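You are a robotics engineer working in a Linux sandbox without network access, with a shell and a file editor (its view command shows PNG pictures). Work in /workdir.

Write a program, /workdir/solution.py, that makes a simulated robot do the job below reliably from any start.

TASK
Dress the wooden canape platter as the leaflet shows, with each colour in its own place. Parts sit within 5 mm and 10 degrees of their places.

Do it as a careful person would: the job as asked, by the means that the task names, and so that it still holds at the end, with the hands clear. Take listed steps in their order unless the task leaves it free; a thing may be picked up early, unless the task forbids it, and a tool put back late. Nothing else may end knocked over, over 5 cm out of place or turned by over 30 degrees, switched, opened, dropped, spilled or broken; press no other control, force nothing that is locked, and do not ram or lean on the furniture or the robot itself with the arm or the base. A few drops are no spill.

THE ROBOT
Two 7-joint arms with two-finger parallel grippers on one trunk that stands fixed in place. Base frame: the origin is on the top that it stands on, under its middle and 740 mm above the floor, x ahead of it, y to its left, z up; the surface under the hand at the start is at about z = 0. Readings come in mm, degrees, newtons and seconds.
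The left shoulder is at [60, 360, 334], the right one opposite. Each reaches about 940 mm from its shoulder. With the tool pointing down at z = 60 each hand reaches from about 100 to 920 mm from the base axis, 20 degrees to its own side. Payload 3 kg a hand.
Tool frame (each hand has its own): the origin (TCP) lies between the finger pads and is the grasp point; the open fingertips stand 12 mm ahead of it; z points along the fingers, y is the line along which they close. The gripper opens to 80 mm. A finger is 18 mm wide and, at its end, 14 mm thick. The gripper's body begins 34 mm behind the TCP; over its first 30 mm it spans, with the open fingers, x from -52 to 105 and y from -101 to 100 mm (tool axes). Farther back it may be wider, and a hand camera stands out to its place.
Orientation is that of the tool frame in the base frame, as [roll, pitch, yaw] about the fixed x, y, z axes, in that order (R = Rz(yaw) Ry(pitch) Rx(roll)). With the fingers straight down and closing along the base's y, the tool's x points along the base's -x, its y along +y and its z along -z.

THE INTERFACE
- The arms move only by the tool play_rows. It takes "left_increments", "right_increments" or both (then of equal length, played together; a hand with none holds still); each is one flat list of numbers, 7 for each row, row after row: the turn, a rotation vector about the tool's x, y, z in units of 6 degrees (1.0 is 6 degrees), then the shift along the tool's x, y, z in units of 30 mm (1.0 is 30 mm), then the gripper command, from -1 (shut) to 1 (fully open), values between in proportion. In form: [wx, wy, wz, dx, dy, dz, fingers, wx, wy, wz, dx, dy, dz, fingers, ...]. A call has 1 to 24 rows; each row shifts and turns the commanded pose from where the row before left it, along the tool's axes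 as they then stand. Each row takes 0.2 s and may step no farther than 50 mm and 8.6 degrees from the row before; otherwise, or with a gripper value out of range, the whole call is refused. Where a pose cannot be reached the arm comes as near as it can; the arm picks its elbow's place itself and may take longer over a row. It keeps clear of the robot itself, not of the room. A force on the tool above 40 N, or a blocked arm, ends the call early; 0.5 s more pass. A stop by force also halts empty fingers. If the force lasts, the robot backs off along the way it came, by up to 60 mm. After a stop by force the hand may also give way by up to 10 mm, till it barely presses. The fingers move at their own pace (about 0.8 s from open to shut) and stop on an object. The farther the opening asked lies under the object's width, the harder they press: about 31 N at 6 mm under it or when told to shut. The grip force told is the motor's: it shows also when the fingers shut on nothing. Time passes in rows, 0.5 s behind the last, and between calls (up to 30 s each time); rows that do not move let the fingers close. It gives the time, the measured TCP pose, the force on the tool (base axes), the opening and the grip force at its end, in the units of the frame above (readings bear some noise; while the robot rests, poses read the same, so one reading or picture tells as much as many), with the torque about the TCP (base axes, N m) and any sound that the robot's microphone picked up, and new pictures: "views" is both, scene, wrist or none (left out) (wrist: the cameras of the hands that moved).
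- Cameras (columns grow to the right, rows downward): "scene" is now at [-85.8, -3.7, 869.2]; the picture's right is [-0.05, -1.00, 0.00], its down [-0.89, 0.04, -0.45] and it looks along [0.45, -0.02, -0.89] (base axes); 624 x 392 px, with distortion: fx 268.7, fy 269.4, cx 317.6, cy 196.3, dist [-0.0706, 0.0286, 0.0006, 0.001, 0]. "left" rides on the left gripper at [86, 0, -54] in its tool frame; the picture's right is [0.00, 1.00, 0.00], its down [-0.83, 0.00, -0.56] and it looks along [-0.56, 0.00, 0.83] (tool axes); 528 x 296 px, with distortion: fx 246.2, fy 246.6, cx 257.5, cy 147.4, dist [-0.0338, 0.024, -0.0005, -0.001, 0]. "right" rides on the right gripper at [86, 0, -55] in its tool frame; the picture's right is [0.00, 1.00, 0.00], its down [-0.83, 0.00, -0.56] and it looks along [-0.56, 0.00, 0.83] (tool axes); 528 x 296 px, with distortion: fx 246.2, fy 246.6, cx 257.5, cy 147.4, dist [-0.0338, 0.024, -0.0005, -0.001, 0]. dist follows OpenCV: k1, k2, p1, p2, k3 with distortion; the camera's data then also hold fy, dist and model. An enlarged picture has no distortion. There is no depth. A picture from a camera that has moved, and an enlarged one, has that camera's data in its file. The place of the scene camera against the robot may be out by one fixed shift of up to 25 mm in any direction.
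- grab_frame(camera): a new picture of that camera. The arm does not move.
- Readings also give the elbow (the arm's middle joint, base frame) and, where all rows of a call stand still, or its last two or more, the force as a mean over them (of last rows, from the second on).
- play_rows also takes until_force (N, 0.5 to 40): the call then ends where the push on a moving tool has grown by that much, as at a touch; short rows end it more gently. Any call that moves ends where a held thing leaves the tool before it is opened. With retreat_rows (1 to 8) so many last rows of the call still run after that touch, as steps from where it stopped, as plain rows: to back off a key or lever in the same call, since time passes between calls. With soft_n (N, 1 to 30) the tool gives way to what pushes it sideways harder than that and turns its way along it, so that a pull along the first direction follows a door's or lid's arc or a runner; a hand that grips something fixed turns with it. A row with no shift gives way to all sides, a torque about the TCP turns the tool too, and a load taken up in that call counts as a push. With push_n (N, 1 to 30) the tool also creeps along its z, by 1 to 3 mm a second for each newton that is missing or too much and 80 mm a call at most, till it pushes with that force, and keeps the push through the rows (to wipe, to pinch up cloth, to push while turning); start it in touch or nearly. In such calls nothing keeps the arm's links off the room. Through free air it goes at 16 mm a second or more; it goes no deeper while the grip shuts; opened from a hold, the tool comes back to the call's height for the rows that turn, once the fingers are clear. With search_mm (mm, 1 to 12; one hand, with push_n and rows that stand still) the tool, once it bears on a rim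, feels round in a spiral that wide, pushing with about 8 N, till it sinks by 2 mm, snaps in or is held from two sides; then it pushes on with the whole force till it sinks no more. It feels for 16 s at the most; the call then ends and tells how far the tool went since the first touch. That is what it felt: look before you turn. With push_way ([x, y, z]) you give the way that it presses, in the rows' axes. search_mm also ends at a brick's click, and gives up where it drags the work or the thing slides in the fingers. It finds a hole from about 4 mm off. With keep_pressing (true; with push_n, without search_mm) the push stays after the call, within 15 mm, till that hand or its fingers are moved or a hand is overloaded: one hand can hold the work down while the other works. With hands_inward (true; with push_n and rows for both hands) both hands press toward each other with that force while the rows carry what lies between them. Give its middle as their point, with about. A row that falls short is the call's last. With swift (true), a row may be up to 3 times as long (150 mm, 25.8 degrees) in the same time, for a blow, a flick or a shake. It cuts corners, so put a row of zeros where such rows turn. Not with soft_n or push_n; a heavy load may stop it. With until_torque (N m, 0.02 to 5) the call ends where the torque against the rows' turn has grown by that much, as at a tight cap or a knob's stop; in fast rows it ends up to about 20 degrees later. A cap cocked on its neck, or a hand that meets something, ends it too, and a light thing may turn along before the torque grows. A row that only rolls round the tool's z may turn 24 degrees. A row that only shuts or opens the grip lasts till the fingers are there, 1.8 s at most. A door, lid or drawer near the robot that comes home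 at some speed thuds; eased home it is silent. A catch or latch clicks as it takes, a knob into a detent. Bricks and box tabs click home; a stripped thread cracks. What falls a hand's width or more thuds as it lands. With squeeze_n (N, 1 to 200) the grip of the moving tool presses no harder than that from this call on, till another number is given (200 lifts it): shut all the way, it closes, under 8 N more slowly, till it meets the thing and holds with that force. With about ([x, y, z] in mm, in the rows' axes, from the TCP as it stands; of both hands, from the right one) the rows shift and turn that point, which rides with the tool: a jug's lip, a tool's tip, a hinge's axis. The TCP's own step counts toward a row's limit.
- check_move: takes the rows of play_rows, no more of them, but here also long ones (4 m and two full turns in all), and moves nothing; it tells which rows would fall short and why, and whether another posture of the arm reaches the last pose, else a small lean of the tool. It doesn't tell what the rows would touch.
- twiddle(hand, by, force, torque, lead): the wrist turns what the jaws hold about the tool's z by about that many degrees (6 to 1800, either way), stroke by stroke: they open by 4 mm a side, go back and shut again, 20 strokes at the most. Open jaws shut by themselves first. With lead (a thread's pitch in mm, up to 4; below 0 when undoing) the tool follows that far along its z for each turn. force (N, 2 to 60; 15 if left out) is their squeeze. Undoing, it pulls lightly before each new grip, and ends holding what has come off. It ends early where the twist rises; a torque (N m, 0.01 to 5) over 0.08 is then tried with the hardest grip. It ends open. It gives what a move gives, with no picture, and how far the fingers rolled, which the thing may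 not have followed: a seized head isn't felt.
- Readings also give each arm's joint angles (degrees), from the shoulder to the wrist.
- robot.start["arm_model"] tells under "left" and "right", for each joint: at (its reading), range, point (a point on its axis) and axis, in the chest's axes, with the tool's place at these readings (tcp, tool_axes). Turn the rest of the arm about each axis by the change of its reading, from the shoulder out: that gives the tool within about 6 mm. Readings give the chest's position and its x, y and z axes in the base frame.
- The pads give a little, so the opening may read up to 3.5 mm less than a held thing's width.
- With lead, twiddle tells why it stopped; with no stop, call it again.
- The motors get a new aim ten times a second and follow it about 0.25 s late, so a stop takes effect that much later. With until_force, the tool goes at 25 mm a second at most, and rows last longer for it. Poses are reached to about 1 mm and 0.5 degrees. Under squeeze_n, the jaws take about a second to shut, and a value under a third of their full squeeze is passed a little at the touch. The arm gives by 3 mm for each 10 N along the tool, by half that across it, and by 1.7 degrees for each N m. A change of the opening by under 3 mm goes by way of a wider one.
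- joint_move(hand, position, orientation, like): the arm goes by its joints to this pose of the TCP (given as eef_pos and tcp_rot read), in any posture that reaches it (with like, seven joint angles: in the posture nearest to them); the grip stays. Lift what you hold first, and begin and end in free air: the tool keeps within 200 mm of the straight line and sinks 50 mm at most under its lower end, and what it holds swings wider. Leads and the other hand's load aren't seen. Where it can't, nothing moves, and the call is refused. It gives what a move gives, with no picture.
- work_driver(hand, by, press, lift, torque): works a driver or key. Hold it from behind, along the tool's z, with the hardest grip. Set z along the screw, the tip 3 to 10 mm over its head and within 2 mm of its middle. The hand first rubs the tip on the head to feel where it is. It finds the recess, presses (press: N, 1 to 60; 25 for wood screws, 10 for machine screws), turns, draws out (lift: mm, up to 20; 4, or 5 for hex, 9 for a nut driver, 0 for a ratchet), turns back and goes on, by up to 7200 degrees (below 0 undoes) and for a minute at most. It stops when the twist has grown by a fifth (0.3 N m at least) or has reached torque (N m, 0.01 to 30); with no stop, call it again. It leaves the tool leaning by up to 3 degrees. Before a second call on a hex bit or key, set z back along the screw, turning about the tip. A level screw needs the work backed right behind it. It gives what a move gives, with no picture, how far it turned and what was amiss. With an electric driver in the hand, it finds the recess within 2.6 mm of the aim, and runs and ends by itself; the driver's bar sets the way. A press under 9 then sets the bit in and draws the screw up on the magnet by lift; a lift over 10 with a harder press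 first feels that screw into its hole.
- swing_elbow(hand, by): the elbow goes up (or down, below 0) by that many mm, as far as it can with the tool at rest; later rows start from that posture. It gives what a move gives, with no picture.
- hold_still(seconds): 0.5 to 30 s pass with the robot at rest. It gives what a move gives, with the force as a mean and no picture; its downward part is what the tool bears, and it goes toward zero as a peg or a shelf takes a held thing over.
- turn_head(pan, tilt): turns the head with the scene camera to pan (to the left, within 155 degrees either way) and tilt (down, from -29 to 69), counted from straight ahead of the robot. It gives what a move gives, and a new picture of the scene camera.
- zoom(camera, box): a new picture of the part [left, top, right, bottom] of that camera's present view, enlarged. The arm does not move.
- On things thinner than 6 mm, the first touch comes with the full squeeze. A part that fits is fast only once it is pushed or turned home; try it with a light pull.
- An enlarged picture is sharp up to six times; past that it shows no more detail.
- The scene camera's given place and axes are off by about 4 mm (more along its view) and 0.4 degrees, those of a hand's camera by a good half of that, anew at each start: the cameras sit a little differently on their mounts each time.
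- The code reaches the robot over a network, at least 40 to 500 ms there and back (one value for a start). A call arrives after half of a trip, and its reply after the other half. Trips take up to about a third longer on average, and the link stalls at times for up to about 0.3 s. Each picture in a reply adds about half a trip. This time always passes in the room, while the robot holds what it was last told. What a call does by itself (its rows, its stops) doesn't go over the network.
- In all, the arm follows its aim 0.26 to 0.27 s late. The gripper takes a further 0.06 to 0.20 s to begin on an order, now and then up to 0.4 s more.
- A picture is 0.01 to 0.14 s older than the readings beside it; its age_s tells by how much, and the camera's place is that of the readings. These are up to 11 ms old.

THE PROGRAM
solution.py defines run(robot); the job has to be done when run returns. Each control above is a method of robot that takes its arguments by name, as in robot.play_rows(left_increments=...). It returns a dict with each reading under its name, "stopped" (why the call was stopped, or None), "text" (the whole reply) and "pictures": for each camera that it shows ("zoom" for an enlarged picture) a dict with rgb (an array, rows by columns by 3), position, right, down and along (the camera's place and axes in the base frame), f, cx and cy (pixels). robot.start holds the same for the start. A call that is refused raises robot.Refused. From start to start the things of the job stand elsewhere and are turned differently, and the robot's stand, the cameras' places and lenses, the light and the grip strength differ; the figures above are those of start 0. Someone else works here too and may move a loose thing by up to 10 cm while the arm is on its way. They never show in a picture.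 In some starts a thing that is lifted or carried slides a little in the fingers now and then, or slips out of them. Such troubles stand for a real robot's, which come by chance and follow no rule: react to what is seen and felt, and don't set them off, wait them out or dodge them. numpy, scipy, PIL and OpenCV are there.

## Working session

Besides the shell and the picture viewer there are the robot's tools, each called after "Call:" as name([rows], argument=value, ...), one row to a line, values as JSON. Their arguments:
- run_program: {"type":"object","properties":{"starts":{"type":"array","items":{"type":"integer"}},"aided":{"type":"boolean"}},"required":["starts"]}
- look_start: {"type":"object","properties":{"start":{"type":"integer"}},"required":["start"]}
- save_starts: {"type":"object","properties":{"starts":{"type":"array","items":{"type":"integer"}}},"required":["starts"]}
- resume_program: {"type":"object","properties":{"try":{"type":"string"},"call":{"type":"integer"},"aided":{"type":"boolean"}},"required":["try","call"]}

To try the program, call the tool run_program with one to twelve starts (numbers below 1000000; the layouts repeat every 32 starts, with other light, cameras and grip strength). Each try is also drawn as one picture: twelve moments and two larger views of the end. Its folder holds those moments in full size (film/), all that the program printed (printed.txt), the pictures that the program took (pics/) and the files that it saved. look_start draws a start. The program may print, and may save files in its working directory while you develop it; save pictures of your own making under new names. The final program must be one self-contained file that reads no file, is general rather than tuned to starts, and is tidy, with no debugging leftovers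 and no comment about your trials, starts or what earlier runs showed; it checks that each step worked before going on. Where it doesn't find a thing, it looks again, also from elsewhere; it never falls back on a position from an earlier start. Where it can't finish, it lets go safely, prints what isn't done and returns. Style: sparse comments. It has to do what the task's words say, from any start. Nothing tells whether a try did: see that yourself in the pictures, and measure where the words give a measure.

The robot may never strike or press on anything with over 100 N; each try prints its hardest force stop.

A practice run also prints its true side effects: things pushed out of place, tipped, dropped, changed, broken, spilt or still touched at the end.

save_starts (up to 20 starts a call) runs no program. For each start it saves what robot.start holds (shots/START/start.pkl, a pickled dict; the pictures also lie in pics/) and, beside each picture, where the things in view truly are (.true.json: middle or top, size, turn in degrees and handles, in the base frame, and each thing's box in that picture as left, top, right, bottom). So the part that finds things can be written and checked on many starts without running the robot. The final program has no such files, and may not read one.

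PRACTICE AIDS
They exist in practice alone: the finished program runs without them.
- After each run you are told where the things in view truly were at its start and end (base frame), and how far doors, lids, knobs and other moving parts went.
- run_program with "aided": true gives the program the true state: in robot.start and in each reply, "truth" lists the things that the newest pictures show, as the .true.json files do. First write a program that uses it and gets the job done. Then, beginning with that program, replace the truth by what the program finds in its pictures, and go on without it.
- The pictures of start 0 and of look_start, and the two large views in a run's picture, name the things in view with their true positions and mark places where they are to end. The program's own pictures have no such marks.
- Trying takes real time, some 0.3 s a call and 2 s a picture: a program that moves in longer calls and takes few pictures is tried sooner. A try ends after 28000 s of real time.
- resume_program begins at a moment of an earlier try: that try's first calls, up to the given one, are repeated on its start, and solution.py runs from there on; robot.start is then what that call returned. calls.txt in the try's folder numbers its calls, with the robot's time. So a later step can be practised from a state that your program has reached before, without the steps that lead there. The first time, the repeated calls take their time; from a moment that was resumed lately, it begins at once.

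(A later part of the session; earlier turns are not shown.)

```bash
cd /workdir; wc -l src/*.py; cat build.sh; ls runs | tail -20; cat src/a_head.py src/b_things.py src/c_arm.py
```

```text
   68 src/a_head.py
  125 src/b_things.py
   92 src/c_arm.py
  168 src/d_view.py
  144 src/e_find.py
  106 src/f_parts.py
  125 src/g_world.py
  126 src/h_plan.py
  163 src/h_q_grasp.py
  113 src/i_hand.py
  116 src/j_job.py
  287 src/k_work.py
   76 src/z_dev.py
 1709 total
#!/bin/sh
cd /workdir; if [ "$1" = dev ]; then cat src/[a-z]_*.py > solution.py; else cat src/[a-y]_*.py > solution.py; fi; python -m py_compile solution.py && wc -l solution.py
015_start10
015_start11
015_start2
015_start3
015_start4
015_start5
015_start6
015_start7
015_start8
015_start9
016_start0
016_start1
016_start10
016_start23
016_start3
016_start4
016_start5
016_start6
016_start8
016_start9
"""Dress the canape platter as its leaflet shows. Units: mm, degrees, newtons; base frame."""
from contextlib import suppress
from copy import copy
from dataclasses import dataclass, field, replace

import cv2
import numpy as np
from scipy import ndimage
from scipy.sparse.csgraph import dijkstra
from scipy.spatial.transform import Rotation

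UP = np.array([0.0, 0.0, 1.0])
DOWN = np.diag([-1.0, 1.0, -1.0])
FAR = 1e4


def turn(axis, degrees):
    return Rotation.from_euler(axis, degrees, degrees=True).as_matrix()


def length(v):
    return np.sqrt((v * v).sum(-1))


def unit(v):
    return v / np.maximum(length(v), 1e-9)[..., None]


def heading(degrees):
    return np.array([np.cos(np.radians(degrees)), np.sin(np.radians(degrees)), 0.0])


def angle(a, b):
    return np.degrees(np.arccos(np.clip(a @ b, -1, 1)))


def swing(a, b):
    """The shortest turn that takes the direction a to b."""
    axis = np.cross(a, b if abs(a @ b) < 1 - 1e-10 else [0.6, 0.8, 0])
    return Rotation.from_rotvec(unit(axis) * angle(a, b), degrees=True).as_matrix()


def ring(count):
    angles = np.arange(count) * 2 * np.pi / count
    return np.stack([np.cos(angles), np.sin(angles), 0 * angles], 1)


def lattice(*axes):
    return np.stack(np.meshgrid(*axes, indexing="ij"), -1).reshape(-1, len(axes)).astype(float)


def balls(xs, ys, zs, radius):
    centres = lattice(xs, ys, zs)
    return np.c_[centres, np.full(len(centres), radius)]


def carried(points, p, R):
    """Where points of the tool lie at each of its poses."""
    return np.einsum("nij,kj->nki", R, points) + p[:, None]


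def ramp(value, low, high):
    return np.clip((value - low) / (high - low), 0, 1)


def outside(excess):
    """Signed distance to a box, from the excess over each of its pairs of faces."""
    return length(np.maximum(excess, 0)) + np.minimum(excess.max(-1), 0)


# ---------------------------------------------------------------- the things

SHAPE = {"tart": "tart", "beetroot": "cup", "cucumber": "cup", "mozzarella": "ball", "tomato": "ball",
         "salmon": "cone", "avocado": "cone"}

# Rows of (height, radius) from foot to top.
PROFILE = {
    "tart": np.array([(0, 19.1), (14.5, 24.6)]),
    "cup": np.array([(0, 14.4), (21, 14.4)]),
    "ball": np.array([(10.5 - 11.3 * np.cos(a), 11.3 * np.sin(a)) for a in np.linspace(0.42, 3.0, 8)]),
    "cone": np.array([(0, 2.6), (67, 15.6), (80, 12), (90, 1)]),
}

# The platter's own frame: x along it, y toward its ridge.
COLUMNS = (-108, -36, 36, 108)
RECESS, HOLE, DECK, RIDGE = -30, 44, 20, 48

# The leaflet's steps in their order: the row, the height of the parts' feet and of the rim
# that they sit in, and what goes in each column.
STEPS = [(RECESS, 15, 20, ("tart", "tart", "tart", "tart")),
         (RECESS, 19, 30, ("beetroot", "cucumber", "beetroot", "cucumber")),
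         (RECESS, 36, 40, ("mozzarella", "tomato", "mozzarella", "tomato")),
         (HOLE, 22, 49, ("salmon", "avocado", "avocado", "salmon"))]


def on_platter(platter, local):
    return np.asarray(local, float) @ turn("z", platter[2]).T + [platter[0], platter[1], 0]


@dataclass(eq=False)
class Part:
    kind: str
    foot: np.ndarray
    axis: np.ndarray = field(default_factory=UP.copy)
    hidden_under: float = -FAR
    score: float = 0.0
    seen_from: float = FAR

    @property
    def shape(self):
        return SHAPE[self.kind]

    @property
    def profile(self):
        return PROFILE[self.shape]

    @property
    def middle(self):
        return self.foot + self.axis * self.profile[-1, 0] / 2

    @property
    def width(self):
        return 2 * self.profile[:, 1].max()

    @property
    def lying(self):
        return self.axis[2] < 0.8

    @property
    def bottom(self):
        heights, radii = self.profile.T
        return (self.foot[2] + heights * self.axis[2] - radii * length(self.axis[:2])).min()

    def moved(self, R, shift):
        return Part(self.kind, R @ self.foot + shift, R @ self.axis)

    def distance(self, points):
        heights, radii = self.profile.T
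        along = (points - self.foot) @ self.axis
        across = length(points - self.foot - along[..., None] * self.axis)
        ends = np.maximum(heights[0] - along, along - heights[-1])
        return outside(np.stack([across - np.interp(along, heights, radii), ends], -1))

    def balls(self):
        """The part's bulk as rows of (x, y, z, radius)."""
        if self.shape == "tart":
            local = np.c_[17 * ring(8) + [0, 0, 8], np.full(8, 8)]
        elif self.shape == "cone":
            local = np.array([(0, 0, h, 2.6 + 0.19 * h) for h in (3, 11, 21, 34, 50, 70)])
        else:
            local = np.array([(0, 0, 11, self.width / 2)])
        return np.c_[local[:, :3] @ swing(UP, self.axis).T + self.foot, local[:, 3]]


@dataclass(eq=False)
class Slot:
    kind: str
    local: tuple
    rim: float
    filled: bool = False


class Block:
    """The space between pairs of faces; the columns of axes are their normals."""

    def __init__(self, low, high, origin=(0, 0, 0), axes=np.eye(3)):
        self.low, self.high, self.origin, self.axes = np.array(low), np.array(high), np.array(origin), axes

    def distance(self, points):
        local = (points - self.origin) @ self.axes
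        return outside(np.maximum(self.low - local, local - self.high))


class Column:
    def __init__(self, x, y, radius, top):
        self.at, self.radius, self.top = np.array([x, y]), radius, top

    def distance(self, points):
        return outside(np.stack([length(points[..., :2] - self.at) - self.radius, points[..., 2] - self.top], -1))


LEAFLET_HALF, LEAFLET_SLOPE = 211, np.array([np.sin(np.radians(25)), 0, np.cos(np.radians(25))])


def leaflet_block(leaflet):
    """A leaflet with its supports; leaflet is (x, y, yaw) of the middle of its foot."""
    faces = np.stack([np.cross([0, 1, 0], LEAFLET_SLOPE), [0, 1, 0], UP], 1)
    return Block([0, -LEAFLET_HALF, -FAR], [FAR, LEAFLET_HALF, 270], [*leaflet[:2], 0], turn("z", leaflet[2]) @ faces)


def platter_blocks(platter):
    place = [*platter[:2], 0], turn("z", platter[2])
    return [Block([-150, -70, -FAR], [150, 70, DECK], *place), Block([-140, 26, -FAR], [140, 62, RIDGE], *place)]

# ---------------------------------------------------------------- the arm's shape and reach

# The gripper without its fingers, as balls (x, y, z, radius) in the tool frame.
PALM = np.vstack([
    balls([-10, 10], np.linspace(-91, 91, 13), [-45], 11),
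    balls([0], np.linspace(-80, 80, 7), [-62, -95], 27),
    balls([-20, 20], [-40, 0, 40], [-60], 13),
    balls([-43], [-10, 10], [-53, -75], 11),
    balls([91], [-5, 5], [-58], 14), balls([83], [0], [-65], 17), balls([55], [0], [-78], 12),
    balls([0], [-75, 75], [-128], 27),
    balls([0], [0], [-130, -165], 46),
])


def fingers(opening):
    one = np.vstack([balls([-5.5, 0, 5.5], [3.5, 11], [8.5, 2, -4], 3.6),
                     balls([-5.5, 5.5], [16], [-13], 5), balls([-6, 6], [21.5], [-21, -29], 5.5),
                     balls([-6, 6], [12], [-29], 5.5)])
    one[:, 1] += opening / 2
    return np.vstack([one, one * [1, -1, 1, 1]])


class Arm:
    """Kinematics of one arm for many postures at once; joint angles in degrees."""

    def __init__(self, start, name):
        model, chest = start["arm_model"][name], np.array(start["chest position"])
        self.name, self.at = name, np.array(model["at"])
        self.low, self.high = np.array(model["range"]).T
        self.points, self.axes = np.array(model["point"]) + chest, unit(np.array(model["axis"]))
        self.tcp, self.tool = np.array(model["tcp"]) + chest, np.array(model["tool_axes"]).T
        self.cross = np.array([np.cross(np.eye(3), a) for a in self.axes])
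        shoulder, _, upper, elbow, wrist, _, flange = self.points
        a, self.side = self.axes, np.sign(shoulder[1])
        fore, plate = a[4] * np.sign((wrist - elbow) @ a[4]), -self.side * a[5]
        links = [(1, shoulder + s * a[1], 62) for s in (-68, 0, 68)]
        links += [(2, shoulder + s * (upper - shoulder), 64) for s in (0.3, 0.55, 0.8)]
        links += [(3, elbow + s * a[3], 60) for s in (-55, 0, 55)]
        links += [(4, wrist - s * fore, 60) for s in (350, 300, 240, 180)]
        links += [(4, wrist - s * fore + t * plate, 50) for s, t in ((120, 65), (60, 80), (0, 80))]
        links += [(5, wrist, 56), (5, flange - 100 * self.tool[:, 2], 50), (5, flange - 145 * self.tool[:, 2], 48)]
        self.link = np.array([k for k, _, _ in links])
        self.centres = np.array([c for _, c, _ in links])
        self.radii = np.array([r for _, _, r in links], float)

    def chain(self, q):
        """Rotation and shift of every link, from where it lay at the model's reading."""
        angle = np.radians(np.atleast_2d(q) - self.at)[:, :, None, None]
        own = np.eye(3) + np.sin(angle) * self.cross + (1 - np.cos(angle)) * (self.cross @ self.cross)
        R, t = np.empty_like(own), np.empty(own.shape[:3])
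        last_R, last_t = np.eye(3), np.zeros(3)
        for k, point in enumerate(self.points):
            R[:, k] = last_R @ own[:, k]
            t[:, k] = last_t + last_R @ point - R[:, k] @ point
            last_R, last_t = R[:, k], t[:, k]
        return R, t

    def pose(self, q):
        R, t = self.chain(q)
        return R[:, 6] @ self.tcp + t[:, 6], R[:, 6] @ self.tool

    def body(self, q):
        R, t = self.chain(q)
        return np.einsum("nkij,kj->nki", R[:, self.link], self.centres) + t[:, self.link]

    def own_room(self, body, hand, radii):
        """How far the hand's balls and the wrist stay from the links above them."""
        def gap(centres, sizes, count):
            apart = length(centres[:, :, None] - body[:, None, :count]) - sizes[:, None] - self.radii[:count]
            return apart.min((1, 2))
        return np.minimum(gap(hand, radii, 13), gap(body[:, 13:], self.radii[13:], 6))

    def solve(self, p, R, q, rounds=30, ease=0.0):
        """Postures near q for the tool poses (p, R), and which of them reach theirs."""
        q = np.array(q, float)
        for i in range(rounds + 1):
            links, shifts = self.chain(q)
            tcp = links[:, 6] @ self.tcp + shifts[:, 6]
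            miss = Rotation.from_matrix(R @ (links[:, 6] @ self.tool).transpose(0, 2, 1)).as_rotvec()
            error = np.c_[(p - tcp) / 300, miss]
            if i == rounds:
                return q, np.abs(error).max(1) < 0.003
            axes = np.einsum("nkij,kj->nki", links, self.axes)
            points = np.einsum("nkij,kj->nki", links, self.points) + shifts
            J = np.concatenate([np.cross(axes, tcp[:, None] - points) / 300, axes], 2).transpose(0, 2, 1)
            push = np.exp((self.low - q) / 15) - np.exp((q - self.high) / 15)
            push = push * (ease if i < rounds - 5 else 0.0)
            wanted = (error - np.einsum("nij,nj->ni", J, push))[:, :, None]
            step = push + np.einsum("nij,ni->nj", J, np.linalg.solve(J @ J.transpose(0, 2, 1) + 1e-3 * np.eye(6), wanted)[:, :, 0])
            step *= np.minimum(1, 0.5 / np.maximum(np.abs(step).max(1, keepdims=True), 1e-9))
            q = np.clip(q + np.degrees(step), self.low, self.high)
```

```bash
cd /workdir; cat src/k_work.py
```

```text
# ---------------------------------------------------------------- the job

class Job(Scout):
    def __init__(self, robot):
        super().__init__(robot)
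        self.failed_at, self.lost_at = [], None

    def failures(self, part):
        return sum(length(part.middle - place) < 25 for place in self.failed_at)

    def plan(self, part, target, hands, rough=None):
        """The hand that best brings the part to target, and its stop; no stop if none can take it up."""
        options = [(hand, self.planner(hand).transfer(part, target, hand.joints, rough)) for hand in hands]
        return min(options, key=lambda option: option[1].cost + self.change_cost(option[0]) if option[1] else FAR)

    def choose(self, target):
        """A loose part for the target; those that have given trouble come last."""
        def candidates():
            return [part for part in self.world.loose if part.kind == target.kind]

        self.search(candidates, self.lost_at)
        if not candidates():
            raise Trouble(f"no {target.kind} is to be found")
        return min(candidates(), key=lambda part: (self.failures(part), length(part.middle - target.middle)))

    def study(self, part, target):
        """Look closely at a part. Gives it as now seen, with the best hand and stop for picking it up."""
        world, kind = self.world, part.kind
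        place = self.lost_at = part.middle
        self.failed_at.append(place)
        hand, stop = self.plan(part, target, self.hands)
        view = self.look(place, 250, [hand] if stop else None)
        self.settle_leaflets(view, place)
        world.take_stock(view)
        part = min((part for part in world.loose if part.kind == kind), key=lambda part: length(part.middle - place), default=None)
        if part is None or length(part.middle - place) > 130:
            raise Trouble(f"the {kind} has gone from its place")
        hand, stop = self.plan(part, target, [hand], roughness(view))
        if stop is None or stop.cost > 9:
            hand, stop = self.plan(part, target, self.hands, roughness(view))
        note("plan", part.kind, hand.name, part.middle, stop and (round(stop.cost, 1), stop.direct, stop.R[:, 2].round(2) * 100, round(stop.opening)))
        return part, hand, stop

    def settle_leaflets(self, view, place):
        """Refine the place of a leaflet that stands near the work."""
        world = self.world
        for k, leaflet in enumerate(world.leaflets):
            if leaflet_block(leaflet).distance(place) < 140:
                bare = copy(view)
                bare.open = view.unmasked
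                bare = bare.without(world.loose)
                fitted, (share,) = fit_outline([bare], leaflet_outline, leaflet, [0.5, 0.5, 0.08], [5, 3, 2])
                note("leaflet", k, leaflet, fitted - leaflet, share)
                if share > 0.5:
                    world.leaflets[k] = fitted

    def lower(self, hand, p, R):
        """Go straight down to a pose, feeling for a touch; tells how far above it the hand stopped."""
        hand.line(p + max(hand.pose[0][2] - p[2], 8) * UP, R)
        touch = hand.line(p + 8 * UP, R, step=5, until_force=3)
        if not touch:
            hand.line(p + 7 * UP, R)
            touch = hand.line(p, R, step=1, until_force=3)
        miss = hand.pose[0] - p
        note("lowered", miss, bool(touch))
        return miss[2] if length(miss[:2]) < 3 else HOVER

    def approach(self, hand, stop):
        try:
            self.travel(hand, stop.hover)
        except NoWay:
            self.world.blocked.append((stop.p, stop.R))
            raise

    def roll_free(self, cone):
        """Roll a lying cone away from what hems it in; tells whether there is a way to do so."""
        options = [(hand, *stroke) for hand in self.hands if (stroke := self.planner(hand).stroke(cone, hand.joints))]
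        if not options:
            return False
        hand, stop, way = min(options, key=lambda option: option[1].cost + self.change_cost(option[0]))
        note("stroke", hand.name, stop.cost, stop.p, stop.R[:, 2] * 100, way)
        if stop.cost > DOUBTFUL:
            return False
        self.approach(hand, stop)
        hand.set_fingers(1)
        on_top = stop.p[2] > 30
        if self.lower(hand, stop.p - 4 * on_top * UP, stop.R) < 7:
            hand.line(hand.pose[0] + way, step=4, until_force=12)
        hand.rise(HOVER, step=10)
        return True

    def pick_up(self, hand, part, stop):
        world = self.world
        self.approach(hand, stop)
        hand.set_fingers(stop.opening)
        view = hand.view()
        seen = fit_part([view], part, [4, 4, 1.5] + ([1, 4] if part.lying else [0.5, 0.5]), [8, 4, 2])
        note("hover", seen, view)
        if seen.score < 0.3 or length(seen.middle - part.middle) > 6:
            world.loose.remove(part)
            raise Trouble(f"the {part.kind} is no longer where it was")
        R = swing(part.axis, seen.axis) @ stop.R
        p = seen.middle + R @ stop.R.T @ (stop.p - part.middle)
        p[2] = max(p[2], stop.p[2] - 1)
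        short = self.lower(hand, p, R)
        if short > 3.5:
            world.blocked.append((stop.p, stop.R))
            hand.line(p + HOVER * UP, R)
            raise Trouble(f"the fingers do not get down to the {part.kind}")
        hand.set_fingers(0)
        world.loose.remove(part)
        note("shut", hand.opening)
        if not part.width - 9 < hand.opening < part.width + 5:
            hand.set_fingers(stop.opening)
            hand.rise(HOVER)
            raise Trouble(f"the {part.kind} was not caught")
        hand.held, hand.taken = in_tool(seen, *hand.pose), R
        hand.held.foot[1] -= (hand.held.foot - hand.held.axis * (hand.held.foot @ hand.held.axis))[1]
        hand.rise(HOVER, step=10)

    def check_hold(self, hand):
        """Look how the part sits in the fingers. Gives the picture, and whether the part has clearly slid."""
        view, expected, (p, R) = hand.view(), hand.load, hand.pose
        seen = unmoved = fit_part([view], expected, [0.5, 0.3, 0.5, 0.5, 0.3], [6, 4], R)
        if unmoved.score < 0.5:
            pivot = p + PAD * R[:, 2]
            turns = [R @ turn("y", swung) @ R.T for swung in (0, -12, 12, -25, 25)]
            fits = [fit_part([view], expected.moved(T, pivot - T @ pivot), [3, 0.5, 3, 4, 1], [14, 6, 4], R) for T in turns]
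            seen = max(fits, key=lambda fit: fit.score - angle(fit.axis, expected.axis) / 150)
        note("held", seen, view, hand, unmoved.score)
        slid = seen.score > max(unmoved.score + 0.25, 0.55)
        if slid:
            hand.held = in_tool(seen, p, R)
        return view.without([hand.load]), slid

    def release(self, hand, stop):
        hand.held = None
        hand.set_fingers(stop.opening)
        hand.rise(HOVER, step=10)

    def put_aside(self, hand):
        """Lay the held part on a free spot of the table."""
        R = hand.taken if hand.held.shape == "cone" else swing(hand.held.axis, UP)
        stop = self.planner(hand).aside(hand.held, R, hand.joints)
        note("aside", stop.p)
        self.approach(hand, stop)
        self.lower(hand, stop.p - 2 * UP, stop.R)
        self.world.loose.append(hand.load)
        self.release(hand, stop)

    def set_down(self, hand, slot):
        world, sure = self.world, False
        for _ in range(5):
            target = world.place(slot)
            stop = self.planner(hand).set_down(hand.held, swing(hand.held.axis, UP), target.middle, hand.joints)
            if stop is None:
                break
            drop = (stop.p + stop.R @ hand.held.middle - target.middle)[2]
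            self.approach(hand, stop)
            view, slid = self.check_hold(hand)
            if slid:
                continue
            if not sure and not platter_shows(view.without(world.placed + world.loose), world.platter):
                sure = self.locate_platter()[0] < 2.5
                continue
            short = self.lower(hand, stop.p - (0 if drop > 0.1 else 1) * UP, stop.R)
            if short < (10 if target.shape == "cone" else 4.5):
                return self.release(hand, stop)
            hand.line(stop.p + HOVER * UP, stop.R)
            if self.locate_platter()[0] < 2.5:
                break
        raise Trouble(f"the {slot.kind} does not go into its place")

    def sighting(self, slot, view):
        """A slot's part as the picture shows it, and how far it is from its place."""
        target = self.world.place(slot)
        seen = fit_part([view], target, [3, 3, 0.2, 0.1, 0.1], [8, 4, 2])
        note("placed", seen, view, target)
        return seen, length(seen.middle - target.middle) if seen.score > 0.3 else FAR

    def confirm(self, slot, view):
        """Whether a slot's part is in its place. A doubt is settled from above; a part that sits badly counts as loose."""
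        slot.filled = True
        for look in (lambda: view, lambda: self.locate_platter()[1], lambda: self.look(self.world.place(slot).middle, 190)):
            seen, off = self.sighting(slot, look())
            if off < (6 if seen.shape == "cone" else 4.2):
                return True
        slot.filled = False
        if off < FAR:
            self.world.loose.append(seen)
        self.lost_at = seen.middle
        return False

    def fill(self, slot):
        """One go at filling a slot; what lies in its way is taken off first."""
        target = self.world.place(slot)
        bulk = target.balls()
        strays = [part for part in self.world.loose if (part.distance(bulk[:, :3]) < bulk[:, 3] + 5).any()]
        part = max(strays, key=lambda part: part.middle[2]) if strays else self.choose(target)
        part, hand, stop = self.study(part, target)
        hemmed_in = stop is None or stop.cost > (30 if self.failures(part) < 2 else 15)
        if hemmed_in and part.shape == "cone" and part.lying and self.roll_free(part):
            return
        if stop is None:
            raise Trouble(f"no hand can take up the {part.kind}")
        self.pick_up(hand, part, stop)
        if not stop.direct or part.kind != slot.kind or len(strays) > 1:
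            return self.put_aside(hand)
        self.set_down(hand, slot)
        if not self.confirm(slot, hand.view()):
            raise Trouble(f"the {slot.kind} does not sit in its place")

    def recover(self, trouble):
        """After a mishap, get the hands empty and clear; if a part has fallen, see what the platter holds."""
        fallen = False
        for _ in range(5):
            print(trouble)
            if isinstance(trouble, Slipped):
                fallen, self.lost_at = True, trouble.place
            try:
                for hand in self.hands:
                    if hand.pose[0][2] < 70:
                        hand.rise(HOVER, step=10)
                    if hand.held:
                        self.put_aside(hand)
                return fallen and self.inspect()
            except Trouble as next_trouble:
                trouble = next_trouble
        raise trouble

    def inspect(self):
        """See from above what the platter holds; a fallen part may have landed in place, or knocked another off."""
        world = self.world
        _, view = self.locate_platter()
        for top, upcoming in list(world.stacks()):
            seen, off = self.sighting(upcoming, view) if upcoming and upcoming.kind in world.lacking() else (None, FAR)
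            if off < 3 and seen.score > 0.6:
                upcoming.filled = True
            elif top and not self.confirm(top, view):
                print(f"the {top.kind} has left its place")
        world.take_stock(view)

    def dress(self):
        self.take_in_room()
        self.locate_platter([[hand] for hand in self.hands])
        world = self.world
        self.search(lambda: not world.lacking())
        note("stock", world)
        tries = dict.fromkeys(world.slots, 0)
        while step := next((step for step in world.steps if not all(slot.filled for slot in step)), None):
            slot = min((slot for slot in step if not slot.filled), key=lambda slot: tries[slot] // 3)
            tries[slot] += 1
            if tries[slot] > 9:
                raise Trouble(f"the {slot.kind} cannot be put in its place")
            try:
                self.fill(slot)
                if all(slot.filled for slot in step):
                    self.inspect()
            except Trouble as trouble:
                self.recover(trouble)

    def leave(self):
        """Let go of anything still held, as low as it will go, and take the hands away."""
        for hand in self.hands:
            with suppress(Trouble):
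                if hand.held:
                    hand.line(hand.pose[0] - hand.load.bottom * UP, until_force=3)
                    hand.held = None
                    hand.set_fingers(hand.opening + 15)
                    hand.rise(HOVER)
            with suppress(Trouble):
                self.travel(hand, PARKED)


def run(robot):
    job = Job(robot)
    try:
        job.dress()
    except Trouble as trouble:
        print("Giving up:", trouble)
    if job.world is None:
        return print("Not done: nothing is on the platter.")
    job.leave()
    missing = [slot.kind for slot in job.world.slots if not slot.filled]
    print(f"Not done: the platter lacks {', '.join(missing)}." if missing else "The platter is dressed.")
```

```bash
cd /workdir; cat src/h_plan.py src/h_q_grasp.py
```

```text
# ---------------------------------------------------------------- planning one arm's moves

class Planner:
    """Postures and ways for one arm, while the other stands still in the posture idle."""

    def __init__(self, world, arm, other, idle):
        self.world, self.arm, self.random = world, arm, np.random.default_rng()
        (p,), (R,) = other.pose(idle)
        self.idle = np.r_[other.body(idle)[0], [p + R @ [20, 0, -70]]], np.r_[other.radii, 130]

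    def hand_room(self, p, R, opening, held=None, among=False):
        """The hand's least clearance at each pose; among lets the fingers down into trays and clutter."""
        local = np.vstack([PALM + [0, 0, 0, 1.5], fingers(opening)] + ([held.balls()] if held else []))
        among = (np.arange(len(local)) >= len(PALM)) & among
        return self.world.room(carried(local[:, :3], p, R), local[:, 3], among).min(1)

    def arm_room(self, q):
        """The links' least clearance, and the hand's from the robot, less a margin."""
        body, (p, R) = self.arm.body(q), self.arm.pose(q)
        coarse = np.vstack([PALM[26:], balls([0], [-45, 45], [-8], 22)])
        hand = carried(coarse[:, :3], p, R)
        centres, radii = np.concatenate([body, hand], 1), np.r_[self.arm.radii, coarse[:, 3]]
        apart = length(centres[:, :, None] - self.idle[0]) - radii[:, None] - self.idle[1]
        rooms = [self.world.room(body[:, 4:], self.arm.radii[4:]).min(1), apart.min((1, 2)) - 20,
                 self.arm.own_room(body, hand, coarse[:, 3])]
        return np.min(rooms, 0) - 10

    def strain(self, q):
        """How awkward each posture is; infinite at a joint's limit."""
        spare = np.minimum(q - self.arm.low - [35, 45, 20, 12, 0, 0, 0], self.arm.high - [35, 0, 20, 0, 0, 0, 0] - q)
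        twist = ((q[:, [0, 2, 4]] / [130, 100, 100]) ** 2).sum(1)
        return np.where(spare.min(1) > 4, 2 * np.exp(-spare / 10).sum(1) + twist, np.inf)

    def postures(self, p, R, near, tries=3, rise=0):
        """The best posture for each tool pose and its cost; it must be able to rise from there."""
        count, arm = len(p), self.arm
        seeds = self.random.normal([0, 15, 0, 120, 0, 55, 0], [50, 35, 60, 15, 60, 25, 0], (tries, count, 7))
        seeds[0] = [0, 15, 0, 120, 0, 55, 0]
        bearing = np.degrees(np.arctan2(p[:, 1] - arm.points[0, 1], p[:, 0] - arm.points[0, 0]))
        seeds[..., 0] += np.sign(arm.axes[0, 2]) * bearing - seeds[..., 2] * 0.6
        seeds, p, R = seeds.reshape(-1, 7), np.tile(p, (tries, 1)), np.tile(R, (tries, 1, 1))
        left = arm.pose(seeds)[1].transpose(0, 2, 1) @ R
        roll = np.degrees(np.arctan2(left[:, 1, 0] - left[:, 0, 1], left[:, 0, 0] + left[:, 1, 1]))
        middle = (arm.low[6] + arm.high[6]) / 2
        seeds[:, 6] = (np.sign(arm.axes[6] @ arm.tool[:, 2]) * roll - middle + 180) % 360 - 180 + middle
        q, reached = arm.solve(p, R, np.clip(seeds, arm.low + 5, arm.high - 5), rounds=22, ease=0.25)
        cost = np.where(reached, self.strain(q) + length(q - near) / 150, np.inf)
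        for lift in {0, rise}:
            good = np.isfinite(cost)
            if good.any():
                there, reached = arm.solve(p[good] + lift * UP, R[good], q[good], rounds=4)
                room = self.arm_room(there)
                usable = reached & (room > 0) & np.isfinite(self.strain(there)) & (np.abs(there - q[good]).max(1) < 30)
                cost[good] += np.where(usable, np.exp(-room / 15), np.inf)
        best = cost.reshape(tries, count).argmin(0) * count + np.arange(count)
        return q[best], cost[best]

    def way(self, start, goal, opening, held):
        """Postures that lead from start to goal in straight joint moves, or None."""
        def room(q):
            return np.minimum(self.arm_room(q) + 8, self.hand_room(*self.arm.pose(q), opening, held))

        def free(q):
            needed = np.minimum(at_ends[0] - 2 + length(q - start) / 3, at_ends[1] - 2 + length(q - goal) / 3)
            return room(q) >= np.minimum(needed, 15)

        def passable(a, b):
            return free(np.linspace(a, b, int(length(b - a) / 2.5) + 2)).all()

        ends = np.array([start, goal])
        at_ends = room(ends)
        if passable(start, goal):
            return [goal]
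        both = np.vstack([ends, ends, ends, ends, ends.mean(0), ends.mean(0)])
        p, R = self.arm.pose(both)
        raised = self.arm.solve(p + np.array([40, 40, 100, 100, 200, 200, 350, 350, 80, 200])[:, None] * UP, R, both, 10)[0]
        for spread in (15, 35, 60):
            blend = self.random.random((80, 1))
            extra = raised[2] * blend + raised[3] * (1 - blend) + self.random.normal(0, spread, (80, 7))
            nodes = np.clip(np.vstack([raised, PARKED, extra]), self.arm.low + 4, self.arm.high - 4)
            nodes = np.vstack([ends, nodes[free(nodes) & np.isfinite(self.strain(nodes))]])
            spans, known = length(nodes[:, None] - nodes) + 20, set()
            for _ in range(120):
                total, before = dijkstra(spans, indices=0, return_predecessors=True)
                if np.isinf(total[1]):
                    break
                chain = [1]
                while chain[-1]:
                    chain.append(before[chain[-1]])
                for a, b in zip(chain, chain[1:]):
                    if (a, b) not in known and not passable(nodes[a], nodes[b]):
                        spans[a, b] = spans[b, a] = 0
                        break
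                    known.add((a, b))
                else:
                    return list(nodes[chain[-2::-1]])
        return None

    def looks(self, target, distance, mount, near, wanted=None, tries=2):
        """Postures, best first, in which the camera has the target in sight; more of wanted in view is better."""
        frames, costs = [], []
        for lean in (0, 15, 30, 45):
            for bearing in self.random.uniform(0, 60) + np.arange(0, 360, 60 if lean else 360):
                for roll in range(0, 360, 30):
                    frames.append(Rotation.from_rotvec(heading(bearing) * lean, degrees=True).as_matrix() @ turn("z", roll) @ DOWN)
                    costs.append((lean / 22) ** 2)
        frames, costs = np.array(frames), np.array(costs)
        eyes = target - frames @ unit(np.array([0, -0.12, 1])) * distance
        R = frames @ mount[1].T
        p = eyes - R @ mount[0]
        rays = target + (eyes - target)[:, None] * np.linspace(0.04, 0.9, 20)[:, None]
        hidden = np.min([screen.distance(rays).min(1) for screen in self.world.screens()], 0) < 5
        keep = np.flatnonzero(~hidden & (self.hand_room(p, R, 80) > 20))
        if not len(keep):
            return []
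        q, cost = self.postures(p[keep], R[keep], near, tries)
        shade = length(rays[keep, :, None] - self.arm.body(q)[:, None]) - self.arm.radii
        idle = length(rays[keep, :, None] - self.idle[0]) - self.idle[1]
        cost += costs[keep] + np.where(np.minimum(shade.min((1, 2)), idle.min((1, 2))) > 10, 0, np.inf)
        if wanted is not None:
            x, y, z = np.einsum("nki,nij->jnk", wanted - eyes[keep, None], frames[keep])
            covered = ((np.abs(x) < z) & (y > -0.57 * z) & (y < 0.3 * z) & (x * x + y * y + z * z < SHARP ** 2)).sum(1)
            cost -= 8 * covered / max(covered.max(), 1)
        return [(cost[k], q[k]) for k in np.argsort(cost)[:4] if np.isfinite(cost[k])]


# ---------------------------------------------------------------- planning a pick and a set-down

HOVER = 65
PAD = 3  # the middle of the pads lies this far ahead of the TCP
TURNS = turn("z", np.arange(0, 360, 10)[:, None])
DETOUR = 14  # the cost of putting a part aside and taking it up anew
DOUBTFUL = 40  # the cost of a pose in which the fingers will probably land on something


@dataclass(order=True)
class Hold:
    """How the fingers take a part: the tool's tilt from its axis, and where the middle of the pads lies."""
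    cost: float
    tilt: float
    height: float
    shift: float = 0
    skew: float = 0

    def steady(self, part):
        """Whether the part keeps its lean in these fingers."""
        return abs(self.skew) < 10 and not (part.shape == "tart" and (self.shift or self.tilt > 45))


@dataclass
class Stop:
    """A pose down among the things, and the posture that hovers over it."""
    cost: float
    p: np.ndarray
    R: np.ndarray
    opening: float
    hover: np.ndarray
    direct: bool = True


def holds(part):
    """The ways to hold a part, best first."""
    if part.shape == "cone":
        if not part.lying:
            return [Hold(abs(tilt) / 20, tilt, 64) for tilt in (0, 15, -15, -30, 35, -45, 50)]
        return sorted(Hold(abs(abs(tilt) - 55) / 30 + (tilt > 0) + abs(height - 56) / 7 + abs(skew) / 4, tilt, height, 0, skew)
                      for tilt in (-50, -35, 35, 50, 65, 80, 95, -80) for height in (56, 48, 62)
                      for skew in (0, 9, -9, 25, -25, 45, -45) if height == 56 or abs(skew) < 10)
    lowest, found = {"tart": 7, "cup": 14, "ball": 6}[part.shape], []
    for tilt in (-40, -46, 50) if part.lying else (0, 14, -14, -26, 28, 42, -31, 53):
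        sine, cosine = np.sin(np.radians(tilt)), np.cos(np.radians(tilt))
        for shift in (0,) if part.lying else (0, 4, -4, 7, -7):
            under = min((9 - shift * sine) / cosine, (9 + shift * cosine * np.sign(sine)) / max(abs(sine), 0.1))
            found.append(Hold((tilt / 22) ** 2 + 0.6 * abs(shift), tilt, lowest + under, shift))
    return sorted(found + [Hold(6, tilt, 10) for tilt in (90, 65, 115) if part.lying])


def in_tool(part, p, R):
    return part.moved(R.T, -R.T @ p)


class Handler(Planner):
    def cramp(self, p, R, opening):
        """The cost of the straight way down to each pose; infinite where the hand would touch something."""
        cost = np.zeros(len(p))
        for was, axes in self.world.blocked:
            alike = (length(p - was) < 20) & (np.abs(R[:, :, 1] @ axes[:, 1]) > 0.96) & (R[:, :, 2] @ axes[:, 2] > 0.98)
            cost += DOUBTFUL * alike
        corner = p + R @ [-52, 0, -34]  # the robot keeps this corner of the gripper well away from the arms' feet
        tight = np.where(np.hypot(corner[:, 0] - 60, np.abs(corner[:, 1]) - 360) > 102, 0, np.inf)
        for lift in (0, 7, 20, 35, 50):
            free = np.isfinite(tight)
            room = self.hand_room(p[free] + lift * UP, R[free], opening, among=True)
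            tight[free] = np.maximum(tight[free], np.where(room > 0.5, 5 * np.exp(-room / 4) * (lift > 0), np.inf))
        local = fingers(opening)
        room = self.world.from_low(carried(local[:, :3], p, R), self.world.from_clutter, CLUTTER) - local[:, 3]
        return cost + tight + 3 * ramp(room.min(1), 8, 2) + DOUBTFUL * ramp(room, 1, -3).max(1)

    def best_stop(self, p, R, openings, costs, near):
        free = np.flatnonzero(np.isfinite(costs))
        if not len(free):
            return None
        q, cost = self.postures(p[free], R[free], near, tries=max(3, 24 // len(free)), rise=HOVER)
        cost += costs[free]
        k, j = cost.argmin(), free[cost.argmin()]
        if np.isinf(cost[k]):
            return None
        hover = self.arm.solve(p[j:j + 1] + HOVER * UP, R[j:j + 1], q[k:k + 1], 8)[0][0]
        return Stop(cost[k], p[j], R[j], openings[j], hover)

    def pick_up(self, part, hold, near, rough=None):
        """The best pose for one hold; rough tells how uneven the ground looks at given points."""
        frames = swing(UP, part.axis) @ TURNS
        R = frames @ turn("x", hold.skew) @ turn("y", hold.tilt) @ DOWN
        p = part.foot + hold.height * part.axis + hold.shift * frames[:, :, 0] - PAD * R[:, :, 2]
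        steep = (R[:, 2, 2] < -0.55) & (np.abs(R[:, 2, 1]) < 0.36)
        p, R = p[steep], R[steep]
        tips = carried(lattice([-9, 9], [-part.width / 2 - 12, part.width / 2 + 12], [12]), p, R)
        p = p + np.maximum(max(part.bottom, 0) + 2.5 - tips[..., 2].min(1), 0)[:, None] * UP
        openings = np.minimum(part.width + np.array([24, 15, 9]) + 0.7 * abs(hold.skew), 80)
        costs = np.array([self.cramp(p, R, opening) for opening in openings]) + 10 * R[:, 2, 1] ** 2
        for cost, opening in zip(costs, openings if rough and len(p) else ()):
            across = opening / 2 + np.array([0, 5, 10, 15])
            cost += rough(carried(lattice([-9, -3, 3, 9], np.r_[across, -across], [12]), p, R)).mean(1)
        return self.best_stop(p, R, openings[costs.argmin(0)], costs.min(0), near)

    def set_down(self, held, R, middle, near):
        """The best pose, turned from R in plan, that puts the held part's middle there or as little above as can be."""
        R, opening = TURNS @ R, held.width + 11
        p, costs = middle - R @ held.middle, np.full(len(R), np.inf)
        for drop in (0, 1, 2, 3, 4.5):
            left = np.isinf(costs)
            p[left, 2] = (middle - R[left] @ held.middle)[:, 2] + drop
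            costs[left] = self.cramp(p[left], R[left], opening) + (drop / 2) ** 2
        return self.best_stop(p, R, np.full(len(R), opening), costs, near)

    def transfer(self, part, target, near, rough=None):
        """The best stop for picking up a part that is meant for target, with the cost of the whole way; or None."""
        best = None
        for hold in holds(part):
            if best and hold.cost + 2.5 > best.cost:
                break
            first = self.pick_up(part, hold, near, rough)
            if first is None or (best and hold.cost + first.cost + 1 > best.cost):
                continue
            held = in_tool(part, first.p, first.R)
            second = hold.steady(part) and self.set_down(held, swing(held.axis, UP), target.middle, first.hover)
            first.direct = bool(second) and second.cost < DETOUR
            first.cost += hold.cost + (second.cost if first.direct else DETOUR)
            if best is None or first.cost < best.cost:
                best = first
        return best

    def stroke(self, cone, near):
        """A stop for the shut fingers and a way to go from there, to roll a lying cone out of a tight place; or None."""
        R = np.concatenate([TURNS[::2] @ turn("y", tilt) @ DOWN for tilt in (0, -20, 20, 35)])
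        tip_height = -(R[:, 2] @ lattice([-9, 9], [-14, 14], [12]).T).min(1)
        belly, options = cone.foot + 64 * cone.axis, []
        others = copy(self)
        others.world = copy(self.world)
        others.world.loose = [part for part in self.world.loose if part is not cone]
        for side in (-1, 1):
            way = side * unit(np.cross(UP, cone.axis))
            arc = [cone.foot + turn("z", side * swung) @ (belly - cone.foot) for swung in (20, 30, 40)]
            room = others.world.room(np.array(arc), 15, floor=False)
            for back, height, reach, price in ((34, 3, 60, 0), (-2, belly[2] + 16.5, 50, 8)):
                p = (belly - back * way) * [1, 1, 0] + (height + tip_height)[:, None] * UP
                costs = self.cramp(p, R, 0) + others.cramp(p + reach * way, R, 0) + 8 * (1 + R[:, 2, 2])
                stop = room[0] > -2 and self.best_stop(p, R, np.zeros(len(R)), costs + price + 10 * ramp(room.min(), 30, -10), near)
                if stop:
                    options.append((stop, reach * way))
        return min(options, key=lambda option: option[0].cost, default=None)

    def aside(self, held, R, near):
        """A stop that puts the held part on bare table, well clear of everything and not far from the platter."""
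        world, spots = self.world, self.world.grid.points[::3, ::3].reshape(-1, 3)
        part = held.moved(R, np.zeros(3))
        clear = np.minimum(world.room(spots + 12 * UP, 0, floor=False), 100)
        worth = clear - 0.12 * length(spots - [*world.platter[:2], 0]) - 0.3 * np.maximum(240 - spots[:, 0], 0)
        for _ in range(8):
            k = worth.argmax()
            stop = clear[k] > length(part.middle - part.foot) + 22 and self.set_down(
                held, R, spots[k] + (part.middle[2] - part.bottom) * UP, near)
            if stop:
                return stop
            worth[length(spots - spots[k]) < 70] = -FAR
        raise Trouble("there is no free spot on the table")
```

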